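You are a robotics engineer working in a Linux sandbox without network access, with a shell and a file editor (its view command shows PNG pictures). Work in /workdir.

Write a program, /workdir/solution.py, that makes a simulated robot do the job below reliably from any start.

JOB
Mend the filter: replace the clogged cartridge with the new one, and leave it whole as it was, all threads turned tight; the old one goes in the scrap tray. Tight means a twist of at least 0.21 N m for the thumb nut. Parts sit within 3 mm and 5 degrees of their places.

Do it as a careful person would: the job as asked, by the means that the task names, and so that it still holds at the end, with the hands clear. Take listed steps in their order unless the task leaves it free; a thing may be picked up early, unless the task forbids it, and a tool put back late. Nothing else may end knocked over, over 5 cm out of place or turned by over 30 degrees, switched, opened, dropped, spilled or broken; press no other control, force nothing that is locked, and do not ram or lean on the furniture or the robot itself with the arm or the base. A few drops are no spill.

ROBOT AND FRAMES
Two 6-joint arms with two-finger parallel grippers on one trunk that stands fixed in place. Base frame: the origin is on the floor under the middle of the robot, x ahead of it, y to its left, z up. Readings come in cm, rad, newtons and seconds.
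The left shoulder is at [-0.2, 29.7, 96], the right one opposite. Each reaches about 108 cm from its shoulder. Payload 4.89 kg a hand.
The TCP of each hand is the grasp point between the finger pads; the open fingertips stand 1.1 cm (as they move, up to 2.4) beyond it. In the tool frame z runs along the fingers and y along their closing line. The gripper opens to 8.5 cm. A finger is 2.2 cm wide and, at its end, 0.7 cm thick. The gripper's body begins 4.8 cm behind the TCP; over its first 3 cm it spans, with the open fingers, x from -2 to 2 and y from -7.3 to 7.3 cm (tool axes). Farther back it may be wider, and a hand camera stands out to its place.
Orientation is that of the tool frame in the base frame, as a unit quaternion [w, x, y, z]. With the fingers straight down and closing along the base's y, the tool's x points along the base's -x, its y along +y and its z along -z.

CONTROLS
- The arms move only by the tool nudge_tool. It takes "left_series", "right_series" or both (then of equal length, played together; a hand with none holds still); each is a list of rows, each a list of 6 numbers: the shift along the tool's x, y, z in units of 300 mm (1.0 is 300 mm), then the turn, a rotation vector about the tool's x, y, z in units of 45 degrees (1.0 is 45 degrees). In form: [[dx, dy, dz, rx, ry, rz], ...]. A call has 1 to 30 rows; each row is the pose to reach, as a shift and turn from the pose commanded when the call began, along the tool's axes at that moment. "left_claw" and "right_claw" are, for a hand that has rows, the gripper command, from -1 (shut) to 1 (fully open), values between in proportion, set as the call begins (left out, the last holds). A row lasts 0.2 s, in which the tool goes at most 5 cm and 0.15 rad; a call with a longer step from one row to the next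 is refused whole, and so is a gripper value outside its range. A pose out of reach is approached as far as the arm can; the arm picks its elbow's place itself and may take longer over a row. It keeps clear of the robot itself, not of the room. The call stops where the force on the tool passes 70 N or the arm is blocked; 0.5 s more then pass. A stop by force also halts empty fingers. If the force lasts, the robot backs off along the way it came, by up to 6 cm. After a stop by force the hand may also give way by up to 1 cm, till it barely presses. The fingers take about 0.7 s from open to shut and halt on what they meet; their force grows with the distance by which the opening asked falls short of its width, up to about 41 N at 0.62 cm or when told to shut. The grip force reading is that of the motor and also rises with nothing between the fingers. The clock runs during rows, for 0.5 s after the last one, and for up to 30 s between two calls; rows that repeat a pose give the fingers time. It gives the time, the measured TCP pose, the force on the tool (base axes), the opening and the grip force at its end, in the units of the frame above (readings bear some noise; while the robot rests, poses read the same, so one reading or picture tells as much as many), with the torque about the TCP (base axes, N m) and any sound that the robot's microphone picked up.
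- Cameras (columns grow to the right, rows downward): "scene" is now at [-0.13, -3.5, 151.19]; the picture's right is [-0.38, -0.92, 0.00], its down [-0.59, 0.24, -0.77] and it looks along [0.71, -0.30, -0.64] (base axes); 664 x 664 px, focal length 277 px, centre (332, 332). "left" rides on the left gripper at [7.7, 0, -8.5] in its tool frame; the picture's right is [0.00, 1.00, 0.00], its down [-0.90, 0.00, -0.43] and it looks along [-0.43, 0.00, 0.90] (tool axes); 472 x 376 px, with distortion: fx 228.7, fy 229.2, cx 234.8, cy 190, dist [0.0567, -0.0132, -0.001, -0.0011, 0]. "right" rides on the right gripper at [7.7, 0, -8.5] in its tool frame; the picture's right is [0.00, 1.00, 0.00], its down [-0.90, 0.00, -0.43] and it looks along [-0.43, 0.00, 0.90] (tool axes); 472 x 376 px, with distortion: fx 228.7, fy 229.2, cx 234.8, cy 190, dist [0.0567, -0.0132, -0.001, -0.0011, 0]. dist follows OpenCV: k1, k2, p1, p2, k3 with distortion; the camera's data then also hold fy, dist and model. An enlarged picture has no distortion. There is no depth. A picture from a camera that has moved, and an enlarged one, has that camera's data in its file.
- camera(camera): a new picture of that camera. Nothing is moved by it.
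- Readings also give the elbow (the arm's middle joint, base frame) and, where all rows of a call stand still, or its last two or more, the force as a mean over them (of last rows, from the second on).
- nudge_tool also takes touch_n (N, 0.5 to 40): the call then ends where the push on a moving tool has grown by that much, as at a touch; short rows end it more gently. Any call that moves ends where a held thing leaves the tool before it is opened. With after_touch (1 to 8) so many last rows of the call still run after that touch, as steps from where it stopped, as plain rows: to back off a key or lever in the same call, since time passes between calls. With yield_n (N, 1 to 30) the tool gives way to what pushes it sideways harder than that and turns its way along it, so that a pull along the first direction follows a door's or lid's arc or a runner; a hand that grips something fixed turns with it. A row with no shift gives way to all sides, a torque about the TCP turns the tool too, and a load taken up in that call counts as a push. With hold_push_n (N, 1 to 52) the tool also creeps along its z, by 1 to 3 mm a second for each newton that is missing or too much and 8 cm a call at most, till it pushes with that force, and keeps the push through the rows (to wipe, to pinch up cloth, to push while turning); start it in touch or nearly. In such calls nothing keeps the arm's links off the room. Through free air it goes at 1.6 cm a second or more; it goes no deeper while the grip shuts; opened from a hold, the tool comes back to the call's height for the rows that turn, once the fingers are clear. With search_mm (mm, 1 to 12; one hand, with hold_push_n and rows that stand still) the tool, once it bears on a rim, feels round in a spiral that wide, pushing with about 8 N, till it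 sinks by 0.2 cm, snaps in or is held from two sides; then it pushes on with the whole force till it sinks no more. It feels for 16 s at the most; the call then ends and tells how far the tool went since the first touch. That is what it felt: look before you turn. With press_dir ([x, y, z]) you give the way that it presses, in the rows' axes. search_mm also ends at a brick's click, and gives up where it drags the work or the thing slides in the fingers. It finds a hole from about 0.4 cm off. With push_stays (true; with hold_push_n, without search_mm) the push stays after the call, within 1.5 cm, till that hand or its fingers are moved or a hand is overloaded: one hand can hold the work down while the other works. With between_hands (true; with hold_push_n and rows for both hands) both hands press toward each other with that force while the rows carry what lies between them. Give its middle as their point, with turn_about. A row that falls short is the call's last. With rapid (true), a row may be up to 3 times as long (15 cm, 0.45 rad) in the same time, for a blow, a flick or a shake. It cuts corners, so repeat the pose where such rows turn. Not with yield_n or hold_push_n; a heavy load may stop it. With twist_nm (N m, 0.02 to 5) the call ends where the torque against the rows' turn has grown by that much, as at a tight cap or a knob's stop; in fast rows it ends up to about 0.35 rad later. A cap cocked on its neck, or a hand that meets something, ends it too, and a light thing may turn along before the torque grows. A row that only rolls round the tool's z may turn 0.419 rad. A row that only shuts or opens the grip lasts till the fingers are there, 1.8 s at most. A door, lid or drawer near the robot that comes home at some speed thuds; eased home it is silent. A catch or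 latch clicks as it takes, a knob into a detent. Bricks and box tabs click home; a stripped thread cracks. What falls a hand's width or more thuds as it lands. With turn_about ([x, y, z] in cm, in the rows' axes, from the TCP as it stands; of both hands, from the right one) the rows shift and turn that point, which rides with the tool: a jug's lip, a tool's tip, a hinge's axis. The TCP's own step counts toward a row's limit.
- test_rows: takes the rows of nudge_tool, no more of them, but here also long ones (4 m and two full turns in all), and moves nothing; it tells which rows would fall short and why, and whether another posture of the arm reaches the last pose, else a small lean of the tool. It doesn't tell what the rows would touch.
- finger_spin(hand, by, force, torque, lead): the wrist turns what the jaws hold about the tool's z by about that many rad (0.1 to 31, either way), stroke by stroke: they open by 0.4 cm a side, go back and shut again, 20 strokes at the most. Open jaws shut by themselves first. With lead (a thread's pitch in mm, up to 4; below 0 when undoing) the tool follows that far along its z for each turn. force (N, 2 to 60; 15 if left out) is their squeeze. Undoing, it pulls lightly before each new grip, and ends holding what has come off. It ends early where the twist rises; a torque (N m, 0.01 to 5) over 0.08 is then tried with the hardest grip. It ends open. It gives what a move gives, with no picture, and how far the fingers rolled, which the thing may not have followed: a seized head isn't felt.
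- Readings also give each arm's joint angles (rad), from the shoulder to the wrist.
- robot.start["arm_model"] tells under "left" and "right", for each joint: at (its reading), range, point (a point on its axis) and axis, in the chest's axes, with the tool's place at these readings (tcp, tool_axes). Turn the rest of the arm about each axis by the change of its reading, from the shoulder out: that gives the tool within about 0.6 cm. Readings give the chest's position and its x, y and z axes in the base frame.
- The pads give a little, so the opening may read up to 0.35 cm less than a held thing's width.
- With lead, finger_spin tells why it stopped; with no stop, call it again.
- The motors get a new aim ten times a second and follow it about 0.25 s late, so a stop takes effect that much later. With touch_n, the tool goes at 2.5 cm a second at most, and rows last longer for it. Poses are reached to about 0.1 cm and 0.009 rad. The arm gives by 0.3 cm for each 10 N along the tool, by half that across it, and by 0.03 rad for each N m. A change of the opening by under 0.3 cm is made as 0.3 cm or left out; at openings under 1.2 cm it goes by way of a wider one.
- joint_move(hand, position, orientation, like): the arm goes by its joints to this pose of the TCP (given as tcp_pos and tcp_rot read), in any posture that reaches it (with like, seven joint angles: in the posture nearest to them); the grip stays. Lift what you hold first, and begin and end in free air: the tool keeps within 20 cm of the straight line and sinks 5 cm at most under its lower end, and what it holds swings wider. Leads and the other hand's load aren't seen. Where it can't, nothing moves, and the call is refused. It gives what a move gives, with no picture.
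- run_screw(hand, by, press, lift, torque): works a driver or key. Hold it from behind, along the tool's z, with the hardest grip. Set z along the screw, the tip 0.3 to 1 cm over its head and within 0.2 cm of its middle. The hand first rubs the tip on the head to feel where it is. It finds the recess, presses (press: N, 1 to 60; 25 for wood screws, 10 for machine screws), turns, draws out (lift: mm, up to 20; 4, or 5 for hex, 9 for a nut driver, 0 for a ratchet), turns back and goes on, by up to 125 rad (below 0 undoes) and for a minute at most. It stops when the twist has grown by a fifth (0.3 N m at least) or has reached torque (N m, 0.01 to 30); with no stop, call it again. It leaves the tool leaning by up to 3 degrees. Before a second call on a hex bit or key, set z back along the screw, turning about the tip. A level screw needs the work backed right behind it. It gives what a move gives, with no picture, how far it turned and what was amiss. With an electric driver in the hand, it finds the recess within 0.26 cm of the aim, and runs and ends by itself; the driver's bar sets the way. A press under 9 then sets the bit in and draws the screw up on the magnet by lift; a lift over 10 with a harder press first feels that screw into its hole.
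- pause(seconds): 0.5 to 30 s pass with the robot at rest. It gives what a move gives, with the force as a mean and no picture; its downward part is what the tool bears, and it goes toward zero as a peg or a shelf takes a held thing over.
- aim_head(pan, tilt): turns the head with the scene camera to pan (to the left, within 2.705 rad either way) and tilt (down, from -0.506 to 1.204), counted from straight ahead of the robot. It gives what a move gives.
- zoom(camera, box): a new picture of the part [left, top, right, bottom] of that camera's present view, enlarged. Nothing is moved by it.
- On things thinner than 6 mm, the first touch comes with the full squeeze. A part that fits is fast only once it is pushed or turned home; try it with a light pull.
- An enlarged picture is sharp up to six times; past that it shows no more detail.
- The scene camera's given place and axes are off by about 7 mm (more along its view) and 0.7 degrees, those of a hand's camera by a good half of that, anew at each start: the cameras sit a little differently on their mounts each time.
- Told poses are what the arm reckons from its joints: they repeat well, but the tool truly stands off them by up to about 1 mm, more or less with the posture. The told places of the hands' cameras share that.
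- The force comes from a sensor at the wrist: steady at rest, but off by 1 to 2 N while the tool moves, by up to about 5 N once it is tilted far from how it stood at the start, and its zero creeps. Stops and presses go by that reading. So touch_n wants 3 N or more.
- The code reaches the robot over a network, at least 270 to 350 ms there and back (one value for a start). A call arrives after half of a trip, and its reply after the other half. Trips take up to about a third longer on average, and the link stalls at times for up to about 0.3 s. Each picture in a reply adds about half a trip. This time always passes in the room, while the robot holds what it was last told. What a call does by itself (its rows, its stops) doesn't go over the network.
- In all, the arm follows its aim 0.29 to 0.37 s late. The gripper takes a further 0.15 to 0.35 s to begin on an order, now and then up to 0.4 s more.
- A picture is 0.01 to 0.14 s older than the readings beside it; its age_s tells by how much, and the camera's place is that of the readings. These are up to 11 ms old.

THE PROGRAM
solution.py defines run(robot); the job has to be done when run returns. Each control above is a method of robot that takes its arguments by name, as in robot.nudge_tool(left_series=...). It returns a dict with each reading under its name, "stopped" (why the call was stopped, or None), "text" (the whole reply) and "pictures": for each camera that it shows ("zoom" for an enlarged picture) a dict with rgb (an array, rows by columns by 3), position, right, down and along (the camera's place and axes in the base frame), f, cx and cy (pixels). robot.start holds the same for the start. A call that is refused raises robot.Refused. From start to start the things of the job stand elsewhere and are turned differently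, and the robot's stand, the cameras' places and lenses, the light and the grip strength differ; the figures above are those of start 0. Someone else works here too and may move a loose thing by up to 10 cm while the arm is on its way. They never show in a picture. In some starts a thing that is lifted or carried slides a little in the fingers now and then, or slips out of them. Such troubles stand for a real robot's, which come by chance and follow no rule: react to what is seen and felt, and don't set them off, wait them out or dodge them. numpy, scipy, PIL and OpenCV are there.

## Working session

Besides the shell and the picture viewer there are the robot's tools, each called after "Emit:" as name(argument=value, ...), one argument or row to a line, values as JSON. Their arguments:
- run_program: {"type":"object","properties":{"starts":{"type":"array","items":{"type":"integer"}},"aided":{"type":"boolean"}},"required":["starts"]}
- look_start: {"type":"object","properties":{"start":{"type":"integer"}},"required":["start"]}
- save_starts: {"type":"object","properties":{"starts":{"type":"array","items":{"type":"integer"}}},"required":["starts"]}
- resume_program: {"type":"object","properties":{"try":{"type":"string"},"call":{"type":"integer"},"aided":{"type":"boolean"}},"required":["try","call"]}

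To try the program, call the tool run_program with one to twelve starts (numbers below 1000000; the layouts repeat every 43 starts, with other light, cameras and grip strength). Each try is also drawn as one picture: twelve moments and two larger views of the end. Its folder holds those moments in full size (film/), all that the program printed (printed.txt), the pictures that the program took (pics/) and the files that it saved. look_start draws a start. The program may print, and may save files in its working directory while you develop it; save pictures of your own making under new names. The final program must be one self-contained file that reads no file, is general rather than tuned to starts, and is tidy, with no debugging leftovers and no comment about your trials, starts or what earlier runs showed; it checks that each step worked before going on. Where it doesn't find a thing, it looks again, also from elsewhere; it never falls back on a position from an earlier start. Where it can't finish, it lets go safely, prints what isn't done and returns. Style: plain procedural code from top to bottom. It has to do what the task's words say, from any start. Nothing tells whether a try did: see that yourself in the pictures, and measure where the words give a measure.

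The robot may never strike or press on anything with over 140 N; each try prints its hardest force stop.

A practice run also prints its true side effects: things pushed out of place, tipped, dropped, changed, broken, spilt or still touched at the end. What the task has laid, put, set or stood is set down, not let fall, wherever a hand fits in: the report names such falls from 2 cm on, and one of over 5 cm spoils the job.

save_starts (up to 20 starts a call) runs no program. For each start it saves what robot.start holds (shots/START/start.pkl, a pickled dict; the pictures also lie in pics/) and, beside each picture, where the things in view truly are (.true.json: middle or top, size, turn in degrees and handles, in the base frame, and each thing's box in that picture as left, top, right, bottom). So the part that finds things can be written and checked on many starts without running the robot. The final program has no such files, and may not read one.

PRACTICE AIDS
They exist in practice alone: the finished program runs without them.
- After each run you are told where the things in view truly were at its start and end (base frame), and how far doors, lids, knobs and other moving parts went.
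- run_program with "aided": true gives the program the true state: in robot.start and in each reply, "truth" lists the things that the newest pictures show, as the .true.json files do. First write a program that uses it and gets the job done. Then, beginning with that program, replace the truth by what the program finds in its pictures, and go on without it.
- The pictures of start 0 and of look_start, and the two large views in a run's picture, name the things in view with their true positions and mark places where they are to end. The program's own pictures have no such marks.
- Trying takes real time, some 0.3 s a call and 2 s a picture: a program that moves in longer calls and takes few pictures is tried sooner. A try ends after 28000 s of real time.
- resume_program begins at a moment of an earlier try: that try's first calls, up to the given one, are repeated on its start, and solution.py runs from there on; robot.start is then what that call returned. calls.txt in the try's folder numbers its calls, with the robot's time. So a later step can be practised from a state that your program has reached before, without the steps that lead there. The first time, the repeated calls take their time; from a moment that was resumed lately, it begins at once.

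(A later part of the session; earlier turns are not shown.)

Emit:
run_program(
  starts=[1,2,3,4,5,6,7,8,9,10,13,42],
  aided=true,
)

```text
start 1: the program ran to its end; ended at 630 s after 275 calls; force stops 0; side effects: none; picture: runs/023_start1/film.png
truly, at the start (base frame, cm): filter base middle [81.9, -18.5, 81.7], turned -96.0 degrees; new cartridge middle [79.6, -51.1, 78.5], turned 127.0 degrees; seal ring middle [81.9, -18.5, 85.3], turned -96.0 degrees; filter bowl middle [81.9, -18.5, 83.0], turned -96.0 degrees; thumb nut middle [81.9, -18.5, 89.0], turned -96.0 degrees; clogged cartridge middle [81.9, -18.5, 81.3], turned -96.0 degrees; scrap tray top [87.1, 14.1, 74.4], turned -100.0 degrees; scrap tray middle [87.1, 14.1, 75.7], turned -100.0 degrees; cartridge board middle [83.6, -48.0, 75.0], turned -88.0 degrees
truly, at the end (base frame, cm): filter base middle [81.9, -18.4, 81.7], turned -96.0 degrees; new cartridge middle [81.8, -18.4, 81.3], turned 135.0 degrees; seal ring middle [81.9, -18.4, 85.3], turned -96.0 degrees; filter bowl middle [81.9, -18.4, 83.0], turned -111.0 degrees; thumb nut middle [81.9, -18.4, 89.0], turned 152.0 degrees; clogged cartridge middle [87.6, 14.3, 77.7], turned -81.0 degrees; scrap tray top [87.1, 14.1, 74.4], turned -100.0 degrees; cartridge board middle [83.6, -48.0, 75.0], turned -88.0 degrees; spares carton middle [107.8, -17.8, 118.5], turned -94.0 degrees
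The thumb nut is tight at 0.33 N m.
The filter is mended.

start 2: the program ran to its end; ended at 764 s after 346 calls; force stops 0; side effects: cf nut is still touched; picture: runs/023_start2/film.png
truly, at the start (base frame, cm): filter base middle [84.0, -30.3, 81.7], turned -104.0 degrees; new cartridge middle [82.5, -63.8, 76.3], turned 20.0 degrees; filter bowl middle [84.0, -30.3, 83.0], turned -104.0 degrees; thumb nut middle [84.0, -30.3, 89.0], turned -104.0 degrees; clogged cartridge middle [84.0, -30.3, 81.3], turned -104.0 degrees; scrap tray top [85.9, 3.7, 74.4], turned -112.0 degrees
truly, at the end (base frame, cm): filter base middle [84.0, -30.3, 81.7], turned -104.0 degrees; new cartridge middle [84.0, -30.3, 81.3], turned -165.0 degrees; filter bowl middle [84.0, -30.3, 83.0], turned -105.0 degrees; thumb nut middle [77.1, -20.8, 96.3], turned -119.0 degrees; clogged cartridge middle [84.8, 3.1, 77.7], turned -120.0 degrees; scrap tray top [85.9, 3.7, 74.4], turned -112.0 degrees; coolant filter leaflet middle [102.3, -30.3, 87.3], turned -90.0 degrees; scrap tray middle [85.9, 3.7, 75.7], turned -112.0 degrees; spares carton middle [107.8, -27.8, 118.5], turned -94.0 degrees; cartridge board middle [82.1, -53.4, 75.0], turned -79.0 degrees
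Trouble: the thumb nut slipped out of the fingers; trying again.
Trouble: the hand cannot get at the thumb nut; trying again.
Trouble: the hand cannot get at the thumb nut; trying again.
Trouble: the hand cannot get at the thumb nut; trying again.
Trouble: the hand cannot get at the thumb nut; trying again.
Trouble: the hand cannot get at the thumb nut; trying again.
Trouble: there is no place for the thumb nut; trying again.
Giving up: there is no place for the thumb nut. Not done: fit and tighten the thumb nut.
Trouble: there is no place for the thumb nut; trying again.
Trouble: there is no place for the thumb nut; trying again.
Trouble: there is no place for the thumb nut; trying again.
Trouble: there is no place for the thumb nut; trying again.
Trouble: there is no place for the thumb nut; trying again.
Trouble: there is no place for the thumb nut; trying again.
Trouble: there is no place for the thumb nut; trying again.
The hand could not withdraw: there is no place for the thumb nut.

start 3: the program ran to its end; ended at 687 s after 316 calls; force stops 0; side effects: none; picture: runs/023_start3/film.png
truly, at the start (base frame, cm): filter base middle [85.7, -26.2, 81.7], turned -94.0 degrees; new cartridge middle [86.7, -52.4, 77.8], turned 111.0 degrees; filter bowl middle [85.7, -26.2, 83.0], turned -94.0 degrees; thumb nut middle [85.7, -26.2, 89.0], turned -94.0 degrees; clogged cartridge middle [85.7, -26.2, 81.3], turned -94.0 degrees; scrap tray top [85.8, 10.6, 74.4], turned -63.0 degrees
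truly, at the end (base frame, cm): filter base middle [85.9, -26.2, 81.7], turned -96.0 degrees; new cartridge middle [85.9, -26.2, 81.3], turned 154.0 degrees; filter bowl middle [85.9, -26.2, 83.0], turned -96.0 degrees; thumb nut middle [85.9, -26.2, 89.0], turned 156.0 degrees; clogged cartridge middle [86.0, 10.6, 77.7], turned -63.0 degrees; scrap tray top [85.8, 10.6, 74.4], turned -63.0 degrees; cartridge board middle [82.4, -43.3, 75.0], turned -114.0 degrees
Trouble: the new cartridge is no longer where it was; trying again.
The thumb nut is tight at 0.30 N m.
The filter is mended.

start 4: the program ran to its end; ended at 642 s after 287 calls; force stops 0; side effects: none; picture: runs/023_start4/film.png
truly, at the start (base frame, cm): filter base middle [83.4, -18.2, 81.7], turned -102.0 degrees; new cartridge middle [83.1, -48.1, 78.5], turned -111.0 degrees; filter bowl middle [83.4, -18.2, 83.0], turned -102.0 degrees; thumb nut middle [83.4, -18.2, 89.0], turned -102.0 degrees; clogged cartridge middle [83.4, -18.2, 81.3], turned -102.0 degrees; scrap tray top [81.4, 11.1, 74.4], turned -88.0 degrees; scrap tray middle [81.4, 11.1, 75.7], turned -88.0 degrees
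truly, at the end (base frame, cm): filter base middle [83.5, -18.2, 81.7], turned -102.0 degrees; new cartridge middle [83.4, -18.2, 81.3], turned -97.0 degrees; filter bowl middle [83.4, -18.2, 83.0], turned -114.0 degrees; thumb nut middle [83.5, -18.2, 89.0], turned 146.0 degrees; clogged cartridge middle [80.3, 10.2, 77.7], turned -87.0 degrees; scrap tray top [81.4, 11.1, 74.4], turned -88.0 degrees; cartridge board middle [87.2, -44.7, 75.0], turned -113.0 degrees; spares carton middle [107.8, -17.8, 118.5], turned -94.0 degrees
The thumb nut is tight at 0.31 N m.
The filter is mended.

start 5: the program ran to its end; ended at 716 s after 325 calls; force stops 0; side effects: none; picture: runs/023_start5/film.png
truly, at the start (base frame, cm): filter base middle [82.6, -16.4, 81.7], turned -126.0 degrees; new cartridge middle [82.4, -44.4, 78.5], turned -107.0 degrees; seal ring middle [82.6, -16.4, 85.3], turned -126.0 degrees; filter bowl middle [82.6, -16.4, 83.0], turned -126.0 degrees; thumb nut middle [82.6, -16.4, 89.0], turned -126.0 degrees; clogged cartridge middle [82.6, -16.4, 81.3], turned -126.0 degrees; scrap tray top [82.8, 11.1, 74.4], turned -116.0 degrees
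truly, at the end (base frame, cm): filter base middle [82.7, -16.4, 81.7], turned -126.0 degrees; new cartridge middle [82.7, -16.3, 81.3], turned -92.0 degrees; seal ring middle [82.7, -16.4, 85.3], turned -141.0 degrees; filter bowl middle [82.7, -16.4, 83.0], turned -96.0 degrees; thumb nut middle [82.7, -16.4, 89.0], turned 112.0 degrees; clogged cartridge middle [83.1, 11.0, 77.7], turned -107.0 degrees; scrap tray top [82.8, 11.1, 74.4], turned -116.0 degrees; cartridge board middle [79.1, -48.7, 75.0], turned -97.0 degrees; spares carton middle [107.8, -17.8, 118.5], turned -94.0 degrees
Trouble: the bowl slipped out of the fingers; trying again.
The thumb nut is tight at 0.38 N m.
The filter is mended.

start 6: the program ran to its end; ended at 697 s after 316 calls; force stops 0; side effects: none; picture: runs/023_start6/film.png
truly, at the start (base frame, cm): filter base middle [71.8, -13.3, 81.7], turned -57.0 degrees; new cartridge middle [79.6, -52.8, 76.3], turned -92.0 degrees; filter bowl middle [71.8, -13.3, 83.0], turned -57.0 degrees; thumb nut middle [71.8, -13.3, 89.0], turned -57.0 degrees; clogged cartridge middle [71.8, -13.3, 81.3], turned -57.0 degrees; scrap tray top [73.1, 9.8, 74.4], turned -86.0 degrees
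truly, at the end (base frame, cm): filter base middle [71.8, -13.3, 81.7], turned -57.0 degrees; new cartridge middle [71.7, -13.3, 81.3], turned 75.0 degrees; filter bowl middle [71.7, -13.3, 83.0], turned -73.0 degrees; thumb nut middle [71.8, -13.3, 89.0], turned -172.0 degrees; clogged cartridge middle [73.4, 9.7, 77.7], turned -42.0 degrees; scrap tray top [73.1, 9.8, 74.4], turned -86.0 degrees
The thumb nut is tight at 0.33 N m.
The filter is mended.

start 7: the program ran to its end; ended at 315 s after 160 calls; force stops 0; side effects: none; picture: runs/023_start7/film.png
truly, at the start (base frame, cm): filter base middle [86.5, -15.7, 81.7], turned -72.0 degrees; new cartridge middle [79.0, -50.8, 76.3], turned -95.0 degrees; filter bowl middle [86.5, -15.7, 83.0], turned -72.0 degrees; thumb nut middle [86.5, -15.7, 89.0], turned -72.0 degrees; clogged cartridge middle [86.5, -15.7, 81.3], turned -72.0 degrees; scrap tray top [91.5, 11.2, 74.4], turned -103.0 degrees
truly, at the end (base frame, cm): filter base middle [86.5, -15.7, 81.7], turned -72.0 degrees; new cartridge middle [79.0, -50.8, 76.3], turned -95.0 degrees; filter bowl middle [86.5, -15.7, 83.0], turned -72.0 degrees; thumb nut middle [86.5, -15.7, 89.0], turned -72.0 degrees; clogged cartridge middle [86.5, -15.7, 81.3], turned -72.0 degrees; scrap tray top [91.5, 11.2, 74.4], turned -103.0 degrees; spares carton middle [112.8, -22.8, 118.5], turned -94.0 degrees
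Trouble: the new cartridge is no longer where it was; trying again.
Trouble: the new cartridge is no longer where it was; trying again.
Trouble: the new cartridge is no longer where it was; trying again.
Trouble: the new cartridge is no longer where it was; trying again.
Trouble: the new cartridge is no longer where it was; trying again.
Trouble: the new cartridge is no longer where it was; trying again.
Trouble: the new cartridge is no longer where it was; trying again.
Giving up: the new cartridge is no longer where it was. Not done: stand the new cartridge ready; take off the thumb nut; take off the bowl; take off the seal ring; put the old cartridge in the tray; fit the new cartridge; fit the seal ring; fit the bowl; fit and tighten the thumb nut.

start 8: the program ran to its end; ended at 681 s after 303 calls; force stops 0; side effects: cf new on the floor; cf bowl is still touched; picture: runs/023_start8/film.png
truly, at the start (base frame, cm): filter base middle [77.9, -27.3, 81.7], turned -142.0 degrees; new cartridge middle [68.1, -44.0, 76.3], turned 109.0 degrees; seal ring middle [77.9, -27.3, 85.3], turned -142.0 degrees; filter bowl middle [77.9, -27.3, 83.0], turned -142.0 degrees; thumb nut middle [77.9, -27.3, 89.0], turned -142.0 degrees; clogged cartridge middle [77.9, -27.3, 81.3], turned -142.0 degrees; scrap tray top [79.3, 16.6, 74.4], turned -71.0 degrees
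truly, at the end (base frame, cm): filter base middle [77.9, -27.3, 81.7], turned -142.0 degrees; new cartridge middle [51.6, -45.4, 2.4], turned 90.0 degrees; seal ring middle [77.9, -27.4, 85.3], turned -142.0 degrees; filter bowl middle [57.3, -22.9, 77.9], turned 76.0 degrees; thumb nut middle [71.7, -16.4, 74.9], turned 152.0 degrees; clogged cartridge middle [77.9, -27.3, 81.3], turned -142.0 degrees; scrap tray top [79.3, 16.6, 74.4], turned -71.0 degrees; cartridge board middle [79.0, -43.3, 75.0], turned -81.0 degrees; coolant filter leaflet middle [98.2, -25.7, 87.3], turned -90.0 degrees; scrap tray middle [79.3, 16.6, 75.7], turned -71.0 degrees
truly, parts that move: door turns from 0 (shut) to 100 (open) degrees: 0 at the start, 0 to 0 on the way, 0 at the end
Trouble: the hand cannot get at the new cartridge; trying again.
Trouble: the hand cannot get at the new cartridge; trying again.
Trouble: the hand cannot get at the new cartridge; trying again.
Trouble: the bowl did not meet the bench where it should; trying again.
Trouble: the bowl did not meet the bench where it should; trying again.
Trouble: the bowl did not meet the bench where it should; trying again.
Trouble: there is no place for the bowl; trying again.
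Trouble: the bowl did not meet the bench where it should; trying again.
Trouble: the bowl did not meet the bench where it should; trying again.
Trouble: the bowl did not meet the bench where it should; trying again.
Giving up: the bowl did not meet the bench where it should. Not done: take off the bowl; take off the seal ring; put the old cartridge in the tray; fit the new cartridge; fit the seal ring; fit the bowl; fit and tighten the thumb nut.
Trouble: the bowl did not meet the bench where it should; trying again.
Trouble: the bowl did not meet the bench where it should; trying again.
Trouble: the bowl did not meet the bench where it should; trying again.
Trouble: the bowl did not meet the bench where it should; trying again.
Trouble: the bowl did not meet the bench where it should; trying again.
Trouble: the bowl did not meet the bench where it should; trying again.
Trouble: the bowl did not meet the bench where it should; trying again.
The hand could not withdraw: the bowl did not meet the bench where it should.

start 9: the program ran to its end; ended at 598 s after 290 calls; force stops 0; side effects: none; picture: runs/023_start9/film.png
truly, at the start (base frame, cm): filter base middle [77.1, -17.7, 81.7], turned -63.0 degrees; new cartridge middle [87.7, -42.4, 76.3], turned -26.0 degrees; seal ring middle [77.1, -17.7, 85.3], turned -63.0 degrees; filter bowl middle [77.1, -17.7, 83.0], turned -63.0 degrees; thumb nut middle [77.1, -17.7, 89.0], turned -63.0 degrees; clogged cartridge middle [77.1, -17.7, 81.3], turned -63.0 degrees; scrap tray top [83.5, 14.5, 74.4], turned -82.0 degrees; scrap tray middle [83.5, 14.5, 75.7], turned -82.0 degrees
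truly, at the end (base frame, cm): filter base middle [77.1, -17.7, 81.7], turned -63.0 degrees; new cartridge middle [84.5, -35.4, 76.4], turned 105.0 degrees; seal ring middle [79.9, -65.3, 74.7], turned -171.0 degrees; filter bowl middle [82.4, -30.2, 79.0], turned -78.0 degrees; thumb nut middle [78.3, -2.3, 74.9], turned -125.0 degrees; clogged cartridge middle [83.8, 14.4, 77.7], turned -49.0 degrees; scrap tray top [83.5, 14.5, 74.4], turned -82.0 degrees; spares carton middle [102.8, -17.8, 118.5], turned -94.0 degrees
Trouble: the seal ring slipped out of the fingers; trying again.
Trouble: the new cartridge slipped out of the fingers; trying again.
Trouble: the new cartridge slipped out of the fingers; trying again.
Trouble: the hand cannot get at the new cartridge; trying again.
Trouble: the hand cannot get at the new cartridge; trying again.
Trouble: the hand cannot get at the new cartridge; trying again.
Trouble: the hand cannot get at the new cartridge; trying again.
Trouble: the hand cannot get at the new cartridge; trying again.
Giving up: the hand cannot get at the new cartridge. Not done: fit the new cartridge; fit the seal ring; fit the bowl; fit and tighten the thumb nut.

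start 10: the program ran to its end; ended at 643 s after 289 calls; force stops 0; side effects: none; picture: runs/023_start10/film.png
truly, at the start (base frame, cm): filter base middle [83.1, -18.2, 81.7], turned -124.0 degrees; new cartridge middle [84.3, -49.2, 78.5], turned 57.0 degrees; filter bowl middle [83.1, -18.2, 83.0], turned -124.0 degrees; thumb nut middle [83.1, -18.2, 89.0], turned -124.0 degrees; clogged cartridge middle [83.1, -18.2, 81.3], turned -124.0 degrees; scrap tray top [83.2, 16.0, 74.4], turned -92.0 degrees; scrap tray middle [83.2, 16.0, 75.7], turned -92.0 degrees
truly, at the end (base frame, cm): filter base middle [83.2, -18.2, 81.7], turned -125.0 degrees; new cartridge middle [83.1, -18.2, 81.3], turned 72.0 degrees; filter bowl middle [83.2, -18.1, 83.0], turned -140.0 degrees; thumb nut middle [83.2, -18.2, 89.0], turned 120.0 degrees; clogged cartridge middle [83.4, 15.9, 77.7], turned -109.0 degrees; scrap tray top [83.2, 16.0, 74.4], turned -92.0 degrees; cartridge board middle [80.6, -52.1, 75.0], turned -71.0 degrees; spares carton middle [107.8, -17.8, 118.5], turned -94.0 degrees
The thumb nut is tight at 0.37 N m.
The filter is mended.

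start 13: the program ran to its end; ended at 652 s after 287 calls; force stops 0; side effects: none; picture: runs/023_start13/film.png
truly, at the start (base frame, cm): filter base middle [83.7, -28.1, 81.7], turned -80.0 degrees; new cartridge middle [86.3, -50.0, 77.8], turned 30.0 degrees; filter bowl middle [83.7, -28.1, 83.0], turned -80.0 degrees; thumb nut middle [83.7, -28.1, 89.0], turned -80.0 degrees; clogged cartridge middle [83.7, -28.1, 81.3], turned -80.0 degrees; scrap tray top [86.1, 0.3, 74.4], turned -74.0 degrees
truly, at the end (base frame, cm): filter base middle [83.7, -28.1, 81.7], turned -81.0 degrees; new cartridge middle [83.7, -28.1, 81.3], turned 60.0 degrees; filter bowl middle [83.7, -28.1, 83.0], turned -80.0 degrees; thumb nut middle [83.7, -28.1, 89.0], turned 168.0 degrees; clogged cartridge middle [85.0, -0.4, 77.7], turned -64.0 degrees; scrap tray top [86.1, 0.3, 74.4], turned -74.0 degrees; cartridge board middle [81.7, -58.6, 75.0], turned -81.0 degrees; spares carton middle [107.8, -27.8, 118.5], turned -94.0 degrees
The thumb nut is tight at 0.37 N m.
The filter is mended.

start 42: the program ran to its end; ended at 713 s after 303 calls; force stops 0; side effects: none; picture: runs/023_start42/film.png
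truly, at the start (base frame, cm): filter base middle [81.5, -24.5, 81.7], turned -112.0 degrees; new cartridge middle [88.8, -36.4, 76.4], turned 3.0 degrees; seal ring middle [81.5, -24.5, 85.3], turned -112.0 degrees; filter bowl middle [81.5, -24.5, 83.0], turned -112.0 degrees; thumb nut middle [81.5, -24.5, 89.0], turned -112.0 degrees; clogged cartridge middle [81.5, -24.5, 81.3], turned -112.0 degrees; scrap tray top [89.3, 15.5, 74.4], turned -89.0 degrees; cartridge board middle [82.0, -48.1, 75.0], turned -79.0 degrees
truly, at the end (base frame, cm): filter base middle [81.5, -24.5, 81.7], turned -112.0 degrees; new cartridge middle [81.5, -24.5, 81.3], turned 166.0 degrees; seal ring middle [81.5, -24.4, 85.3], turned -84.0 degrees; filter bowl middle [81.5, -24.4, 83.0], turned -106.0 degrees; thumb nut middle [81.5, -24.5, 89.0], turned 144.0 degrees; clogged cartridge middle [89.6, 15.7, 77.7], turned -81.0 degrees; scrap tray top [89.3, 15.5, 74.4], turned -89.0 degrees; cartridge board middle [82.0, -48.1, 75.0], turned -79.0 degrees
Trouble: the seal ring slipped out of the fingers; trying again.
The thumb nut is tight at 0.38 N m.
The filter is mended.
```

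```bash
cd /workdir && cat > tr.sh <<'E'
# tr.sh run start [before] [after] : log lines round each trouble
grep -n -B${3:-6} -A${4:-3} -E "PRINT (Trouble|Giving|The hand)" runs/$1_start$2/log.txt | cut -c1-${5:-230} | sed -E 's/\{grip=\{name=[a-z ]+ /{/; s/ +/ /g'
E
sh tr.sh 023 2 5 4 | head -60
```

```text
153- 540.5 send 11 {'touch_n': 6} [ 83.17 -14.39 77.5 ] F [0.06 0.08 0.1 ] Tz 0.0 w 5.4 
154- 542.3 send 4 {'touch_n': 6} [ 83.1 -14.38 76.83] F [0.04 0.45 0.41] Tz 0.0 w 5.4 
155- 549.5 send 11 {'touch_n': 10} [ 83.18 -14.37 80.68] F [ 0.12 0.39 -1.07] Tz -0.03 w 3.15 
156- 549.5 > lower_onto_rod
157- 551.5 send 8 {} [ 83.87 -20.74 91.47] F [-0.1 0.5 0.1] Tz -0.03 w 0.0 ['stopped in row 5 the held thing left the tool; the commanded']
158: 551.5 PRINT Trouble: the thumb nut slipped out of the fingers; trying again.
159- 551.5 > back_off
160- 555.8 send 6 {'touch_n': 15} [ 83.85 -20.72 93.32] F [-0.14 0.61 -0.18] Tz -0.02 w 1.47 
161- 555.8 > tighten
162- 555.8 > mount thumb nut
--
168- 578.8 = search ([ 78.68 -12.33 75.16],[-0.07 0.02 1. ]) 0.5s
169- 578.8 > stand_ready thumb nut
170- 578.8 > transfer thumb nut ([ 83.29 -12.34 74.04],[ 75.29 -17.34 74.04],[ 83.29 -43.34 74.04])
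171- 578.8 = plan_transfer thumb nut None 0.5s
172- 578.8 = plan_transfer thumb nut None 0.3s
173: 578.8 PRINT Trouble: the hand cannot get at the thumb nut; trying again.
174- 578.8 > back_off
175- 582.3 > tighten
176- 582.3 > mount thumb nut
177- 585.2 = seat_error thumb nut None 0.0s
--
182- 606.5 = search ([ 78.69 -12.35 75.11],[-0.08 -0.02 1. ]) 0.6s
183- 606.5 > stand_ready thumb nut
184- 606.5 > transfer thumb nut ([ 83.29 -12.34 74.04],[ 75.29 -17.34 74.04],[ 83.29 -43.34 74.04])
185- 606.5 = plan_transfer thumb nut None 0.5s
186- 606.5 = plan_transfer thumb nut None 0.3s
187: 606.5 PRINT Trouble: the hand cannot get at the thumb nut; trying again.
188- 606.5 > back_off
189- 610.0 > tighten
190- 610.0 > mount thumb nut
191- 612.9 = seat_error thumb nut None 0.0s
--
196- 634.0 = search ([ 78.78 -12.35 73.83],[ 0.04 0.01 -1. ]) 0.5s
197- 634.0 > stand_ready thumb nut
198- 634.0 > transfer thumb nut ([ 83.29 -12.34 74.04],[ 75.29 -17.34 74.04],[ 83.29 -43.34 74.04])
199- 634.0 = plan_transfer thumb nut None 0.1s
200- 634.0 = plan_transfer thumb nut None 0.3s
201: 634.0 PRINT Trouble: the hand cannot get at the thumb nut; trying again.
202- 634.0 > back_off
203- 637.0 > tighten
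204- 637.0 > mount thumb nut
205- 639.9 = seat_error thumb nut None 0.0s
--
210- 661.0 = search ([ 78.68 -12.33 75.14],[-0.08 -0.01 1. ]) 0.4s
211- 661.0 > stand_ready thumb nut
212- 661.0 > transfer thumb nut ([ 83.29 -12.34 74.04],[ 75.29 -17.34 74.04],[ 83.29 -43.34 74.04])
213- 661.0 = plan_transfer thumb nut None 0.3s
214- 661.0 = plan_transfer thumb nut None 0.2s
215: 661.0 PRINT Trouble: the hand cannot get at the thumb nut; trying again.
216- 661.0 > back_off
217- 664.1 > tighten
218- 664.1 > mount thumb nut
219- 667.1 = seat_error thumb nut None 0.0s
--
224- 688.5 = search ([ 78.67 -12.33 75.17],[-0.08 0.02 1. ]) 0.6s
225- 688.5 > stand_ready thumb nut
226- 688.5 > transfer thumb nut ([ 83.29 -12.34 74.04],[ 75.29 -17.34 74.04],[ 83.29 -43.34 74.04])
227- 688.5 = plan_transfer thumb nut None 0.5s
228- 688.5 = plan_transfer thumb nut None 0.3s
```

```bash
cd /workdir && for s in 5 9 42; do echo == $s; grep -B5 -A3 -E "slipped" runs/023_start$s/log.txt | cut -c1-210 | sed -E 's/\{grip=\{name=[a-z ]+ /{/; s/ +/ /g'; done
```

```text
== 5
 405.7 > take bowl {top=[0. 0. 1.1] axis=[ 0. 0. -1.] width=3.20} spin=0.00 opening=5.40 cost=0.02} ([ 89.49 -37.92 84.27],[0. 0. 1.])
 408.9 = colour_share bowl 1.0 0.0s
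 414.8 send 11 {'touch_n': 6} [ 89.47 -37.91 86.16] F [ 0.22 0.44 -0.21] Tz 0.03 w 5.43 
 416.5 send 4 {'touch_n': 6} [ 89.46 -38. 85.37] F [ 0.29 0.32 -0.14] Tz 0.02 w 5.43 
 421.1 send 11 {'touch_n': 10} [ 89.47 -38.01 89.4 ] F [ 0.06 0.44 -0.41] Tz 0.01 w 0.0 ['stopped in row 11 the held thing left the tool; the commande']
 421.1 PRINT Trouble: the bowl slipped out of the fingers; trying again.
 421.1 > back_off
 426.2 send 11 {'touch_n': 15} [ 89.43 -37.99 93.42] F [ 0.14 0.66 -0.36] Tz 0.0 w 1.48 
 426.2 > mount bowl
== 9
 286.1 > lift_off_rod
 290.3 send 16 {'touch_n': 12} [ 77.66 -17.69 94.23] F [0.85 0.32 0.44] Tz 0.01 w 3.72 
 290.3 > set_down ([ 78.41 -63.32 73.94],[ 87.41 -43.32 73.94],[ 71.41 -31.32 73.94])
 290.3 hold view21 seal ring [-0.09 -0.04 1.61] d [-0.02 -0.04 -0.04] tilt [19.35 0.09] d0.1 share 0.77 w 3.72 [ 77.23 -17.85 91.99] 
 297.3 send 7 {} [ 78.85 -63.51 85.4 ] F [ 1. -0.3 1.3] Tz 0.01 w 0.68 ['heard: thud', 'stopped in row 4 the held thing left the tool; the commanded']
 297.3 PRINT Trouble: the seal ring slipped out of the fingers; trying again.
 297.3 > back_off
 303.9 send 18 {'touch_n': 15} [ 78.86 -63.52 93.25] F [ 0.8 -0.01 1.15] Tz 0.01 w 2.2 
 303.9 > stand_ready seal ring
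--
 383.3 > take new cartridge {top=[0. 0. 0.55] axis=[ 0. 0. -1.] width=4.80} spin=0.52 opening=7.00 cost=0.13} ([ 79.42 -38.29 80.54],[0. 0. 1.])
 390.4 = colour_share new cartridge 1.0 0.0s
 396.1 send 11 {'touch_n': 6} [ 79.37 -38.4 81.92] F [0.06 0.01 0.83] Tz 0.03 w 7.0 
 398.0 send 4 {'touch_n': 6} [ 79.39 -38.28 81.14] F [ 0.1 -0.23 0.94] Tz 0.02 w 7.0 
 402.0 send 11 {'touch_n': 10} [ 79.35 -38.27 83.45] F [ 0.8 -0.6 0.3] Tz -0.01 w 3.56 ['stopped in row 6 the held thing left the tool; the commanded']
 402.0 PRINT Trouble: the new cartridge slipped out of the fingers; trying again.
 402.0 > back_off
 409.7 send 22 {'touch_n': 15} [ 79.35 -38.27 93.27] F [0.21 0.01 0.33] Tz -0.01 w 5.08 
 409.7 > mount new cartridge
--
 439.9 send 11 {'touch_n': 6} [ 79.4 -38.45 81.91] F [ 0.07 -0.3 0.5 ] Tz 0.0 w 7.04 
 441.7 send 4 {'touch_n': 6} [ 79.31 -38.35 81.21] F [0.12 0.11 0.52] Tz 0.02 w 7.04 
 448.4 send 11 {'touch_n': 10} [ 79.44 -38.37 85.07] F [-0.13 -0.19 0. ] Tz -0.01 w 4.64 
 448.4 > lower_onto_rod
 450.2 send 7 {} [ 79.44 -38.4 98.59] F [0.3 0.6 0.5] Tz 0.0 w 2.32 ['heard: thud', 'stopped in row 6 the held thing left the tool; the commanded']
 450.2 PRINT Trouble: the new cartridge slipped out of the fingers; trying again.
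 450.2 > back_off
 452.4 > mount new cartridge
 454.9 = seat_error new cartridge None 0.1s
== 42
 291.8 > lift_off_rod
 296.0 send 16 {'touch_n': 12} [ 80.93 -24.44 94.25] F [ 0.56 0.24 -0.87] Tz 0.0 w 3.74 
 296.0 > set_down ([78.07 -0.49 74.05],[ 79.07 -38.49 74.05],[ 75.07 -12.49 74.05])
 296.0 hold view21 seal ring [0.05 0.01 1.59] d [-0.01 0.01 -0. ] tilt [-19.77 -0.08] d0.0 share 0.86 w 3.74 [ 81.43 -24.44 92.04] true [81.5, -24.5, 92.0] tilt 0
 302.3 send 7 {} [77.67 -0.59 80.98] F [ 0.3 0.2 -0.1] Tz 0.02 w 0.22 ['heard: thud', 'stopped in row 6 the held thing left the tool; the commanded']
 302.3 PRINT Trouble: the seal ring slipped out of the fingers; trying again.
 302.3 > back_off
 310.8 send 22 {'touch_n': 15} [77.71 -0.63 93.37] F [ 0.48 -0.39 -0.67] Tz 0.03 w 1.69 
 310.8 > stand_ready seal ring
```

```bash
cd /workdir && L() { cut -c1-${2:-210} | sed -E 's/\{grip=\{name=[a-z ]+ /{/; s/ +/ /g' | sed -n "$1"; }; cat runs/023_start8/log.txt | L '6,45p'; tail -1 runs/023_start8/log.txt; echo; cat runs/023_start7/log.txt | L '6,22p' 260; tail -1 runs/023_start7/log.txt
```

```text
 50.6 = fit_box brass [79.44 17.38 1.88] 0.1s
 50.6 = fit_box green [ 79.47 -43.03 3.3 ] 0.1s
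 50.6 > search new cartridge (view0,view1,view2)
 50.6 > look_closely new cartridge [ 54.05 -64.29 76.56]
 59.5 = fit_part new cartridge None 0.1s
 64.9 = fit_part new cartridge None 0.1s
 64.9 > look_closely new cartridge [ 54.07 -45.73 76.56]
 69.9 = fit_part new cartridge None 0.2s
 75.5 = fit_part new cartridge ([ 68.65 -45.26 62.23],[ 0.87 -0.02 0.5 ]) 0.2s
 75.5 = look_closely ([ 68.65 -45.26 62.23],[ 0.87 -0.02 0.5 ]) 0.6s
 75.5 = search ([ 68.65 -45.26 62.23],[ 0.87 -0.02 0.5 ]) 0.9s
 75.5 > stand_ready new cartridge
 75.5 > transfer new cartridge ([ 67.83 -46.4 74.06],[ 65.83 -37.4 74.06],[ 68.83 -55.4 74.06])
 75.5 = plan_transfer new cartridge None 0.3s
 75.5 = plan_transfer new cartridge None 0.3s
 75.5 PRINT Trouble: the hand cannot get at the new cartridge; trying again.
 75.5 > back_off
 78.3 > stand_ready new cartridge
 81.5 = seat_error new cartridge None 0.0s
 94.7 > search new cartridge (view18,view19,view20,view21)
 106.2 > search new cartridge (view22,view23,view24,view25)
 106.2 > look_closely new cartridge [ 53.25 -63.01 76.56]
 114.7 = fit_part new cartridge None 0.1s
 120.1 = fit_part new cartridge None 0.3s
 120.1 > look_closely new cartridge [ 53.3 -45.12 76.56]
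 125.3 = fit_part new cartridge ([ 73.36 -43.52 54.52],[0.95 0.17 0.27]) 0.2s
 125.3 = look_closely ([ 73.36 -43.52 54.52],[0.95 0.17 0.27]) 0.3s
 125.3 = search ([ 73.36 -43.52 54.52],[0.95 0.17 0.27]) 0.8s
 125.3 > transfer new cartridge ([ 67.83 -46.4 74.06],[ 65.83 -37.4 74.06],[ 72.83 -55.4 74.06])
 125.3 = plan_transfer new cartridge None 0.2s
 125.3 = plan_transfer new cartridge None 0.3s
 125.3 PRINT Trouble: the hand cannot get at the new cartridge; trying again.
 125.3 > back_off
 128.0 > stand_ready new cartridge
 130.7 = seat_error new cartridge None 0.0s
 143.8 > search new cartridge (view33,view34,view35,view36)
 143.8 > look_closely new cartridge [ 68.9 -45.35 76.56]
 149.5 = fit_part new cartridge None 0.2s
 155.0 = fit_part new cartridge None 0.3s
 167.5 > search new cartridge (view41,view42,view43,view44)
 680.6  state {'bench': '74.06', 'front': '50.33', 'leaflet': '[ 88.45 -25.4   -0.01]', 'tray': '[79.44 17.38  1.88]', 'board': '[ 79.47 -43.03   3.3 ]', 'base_yaw': '0.67', 'mount': '[ 0.22  0.69 -0.5  -0.   -0.    0.  ]'} cpu 24

 50.2 = fit_box brass [92.01 11.65 1.33] 0.1s
 50.2 = fit_box green [ 89.23 -54.91 3.08] 0.1s
 50.2 > search new cartridge (view0,view1,view2)
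 50.2 > look_closely new cartridge [ 79.59 -50.73 76.53]
 58.9 = fit_part new cartridge ([ 82.28 -51.08 76.3 ],[ 1. -0.09 0. ]) 0.3s
 58.9 = look_closely ([ 82.28 -51.08 76.3 ],[ 1. -0.09 0. ]) 0.4s
 58.9 = search ([ 82.28 -51.08 76.3 ],[ 1. -0.09 0. ]) 0.4s
 58.9 > stand_ready new cartridge
 58.9 > transfer new cartridge ([ 88.59 -42.43 74.03],[ 88.59 -33.43 74.03],[ 85.59 -67.43 74.03])
 58.9 = plan_transfer new cartridge {hand={top=[0.75 0. 0.2 ] axis=[ 0.5 0. -0.87] width=4.80} spin=0.00 opening=7.00 cost=0.56} end=([ 75.7 -50.48 76.3 ],[-1. 0.09 -0. ]) cost=1.01} 0.6s
 58.9 > take new cartridge {top=[0.75 0. 0.2 ] axis=[ 0.5 0. -0.87] width=4.80} spin=0.00 opening=7.00 cost=0.56} ([ 75.7 -50.48 76.3 ],[-1. 0.09 -0. ])
 63.3 = colour_share new cartridge 0.0 0.0s
 63.3 PRINT Trouble: the new cartridge is no longer where it was; trying again.
 63.3 > back_off
 72.2 send 22 {'touch_n': 15} [ 72.01 -50.19 93.26] F [ 2.26 0.33 -0.85] Tz -0.07 w 8.51 
 72.2 > stand_ready new cartridge
 75.5 = seat_error new cartridge None 0.1s
 314.9  state {'bench': '74.03', 'front': '76.09', 'leaflet': '[ 98.67 -22.43   0.07]', 'tray': '[92.01 11.65  1.33]', 'board': '[ 89.23 -54.91   3.08]', 'base_yaw': '-1.26', 'mount': '[-0.05 -0.27 -0.45 -0.   -0.    0.01]'} cpu 20
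```

```bash
cd /workdir && python dv.py runs/023_start8 v/a.png 0 1 2 && python dv.py runs/023_start7 v/b.png 9 10 11 && python -c "
import cv2,numpy as np
cv2.imwrite('v/a.png',np.vstack([cv2.imread('v/a.png'),cv2.imread('v/b.png')]))"
```

```text
(no output)
```

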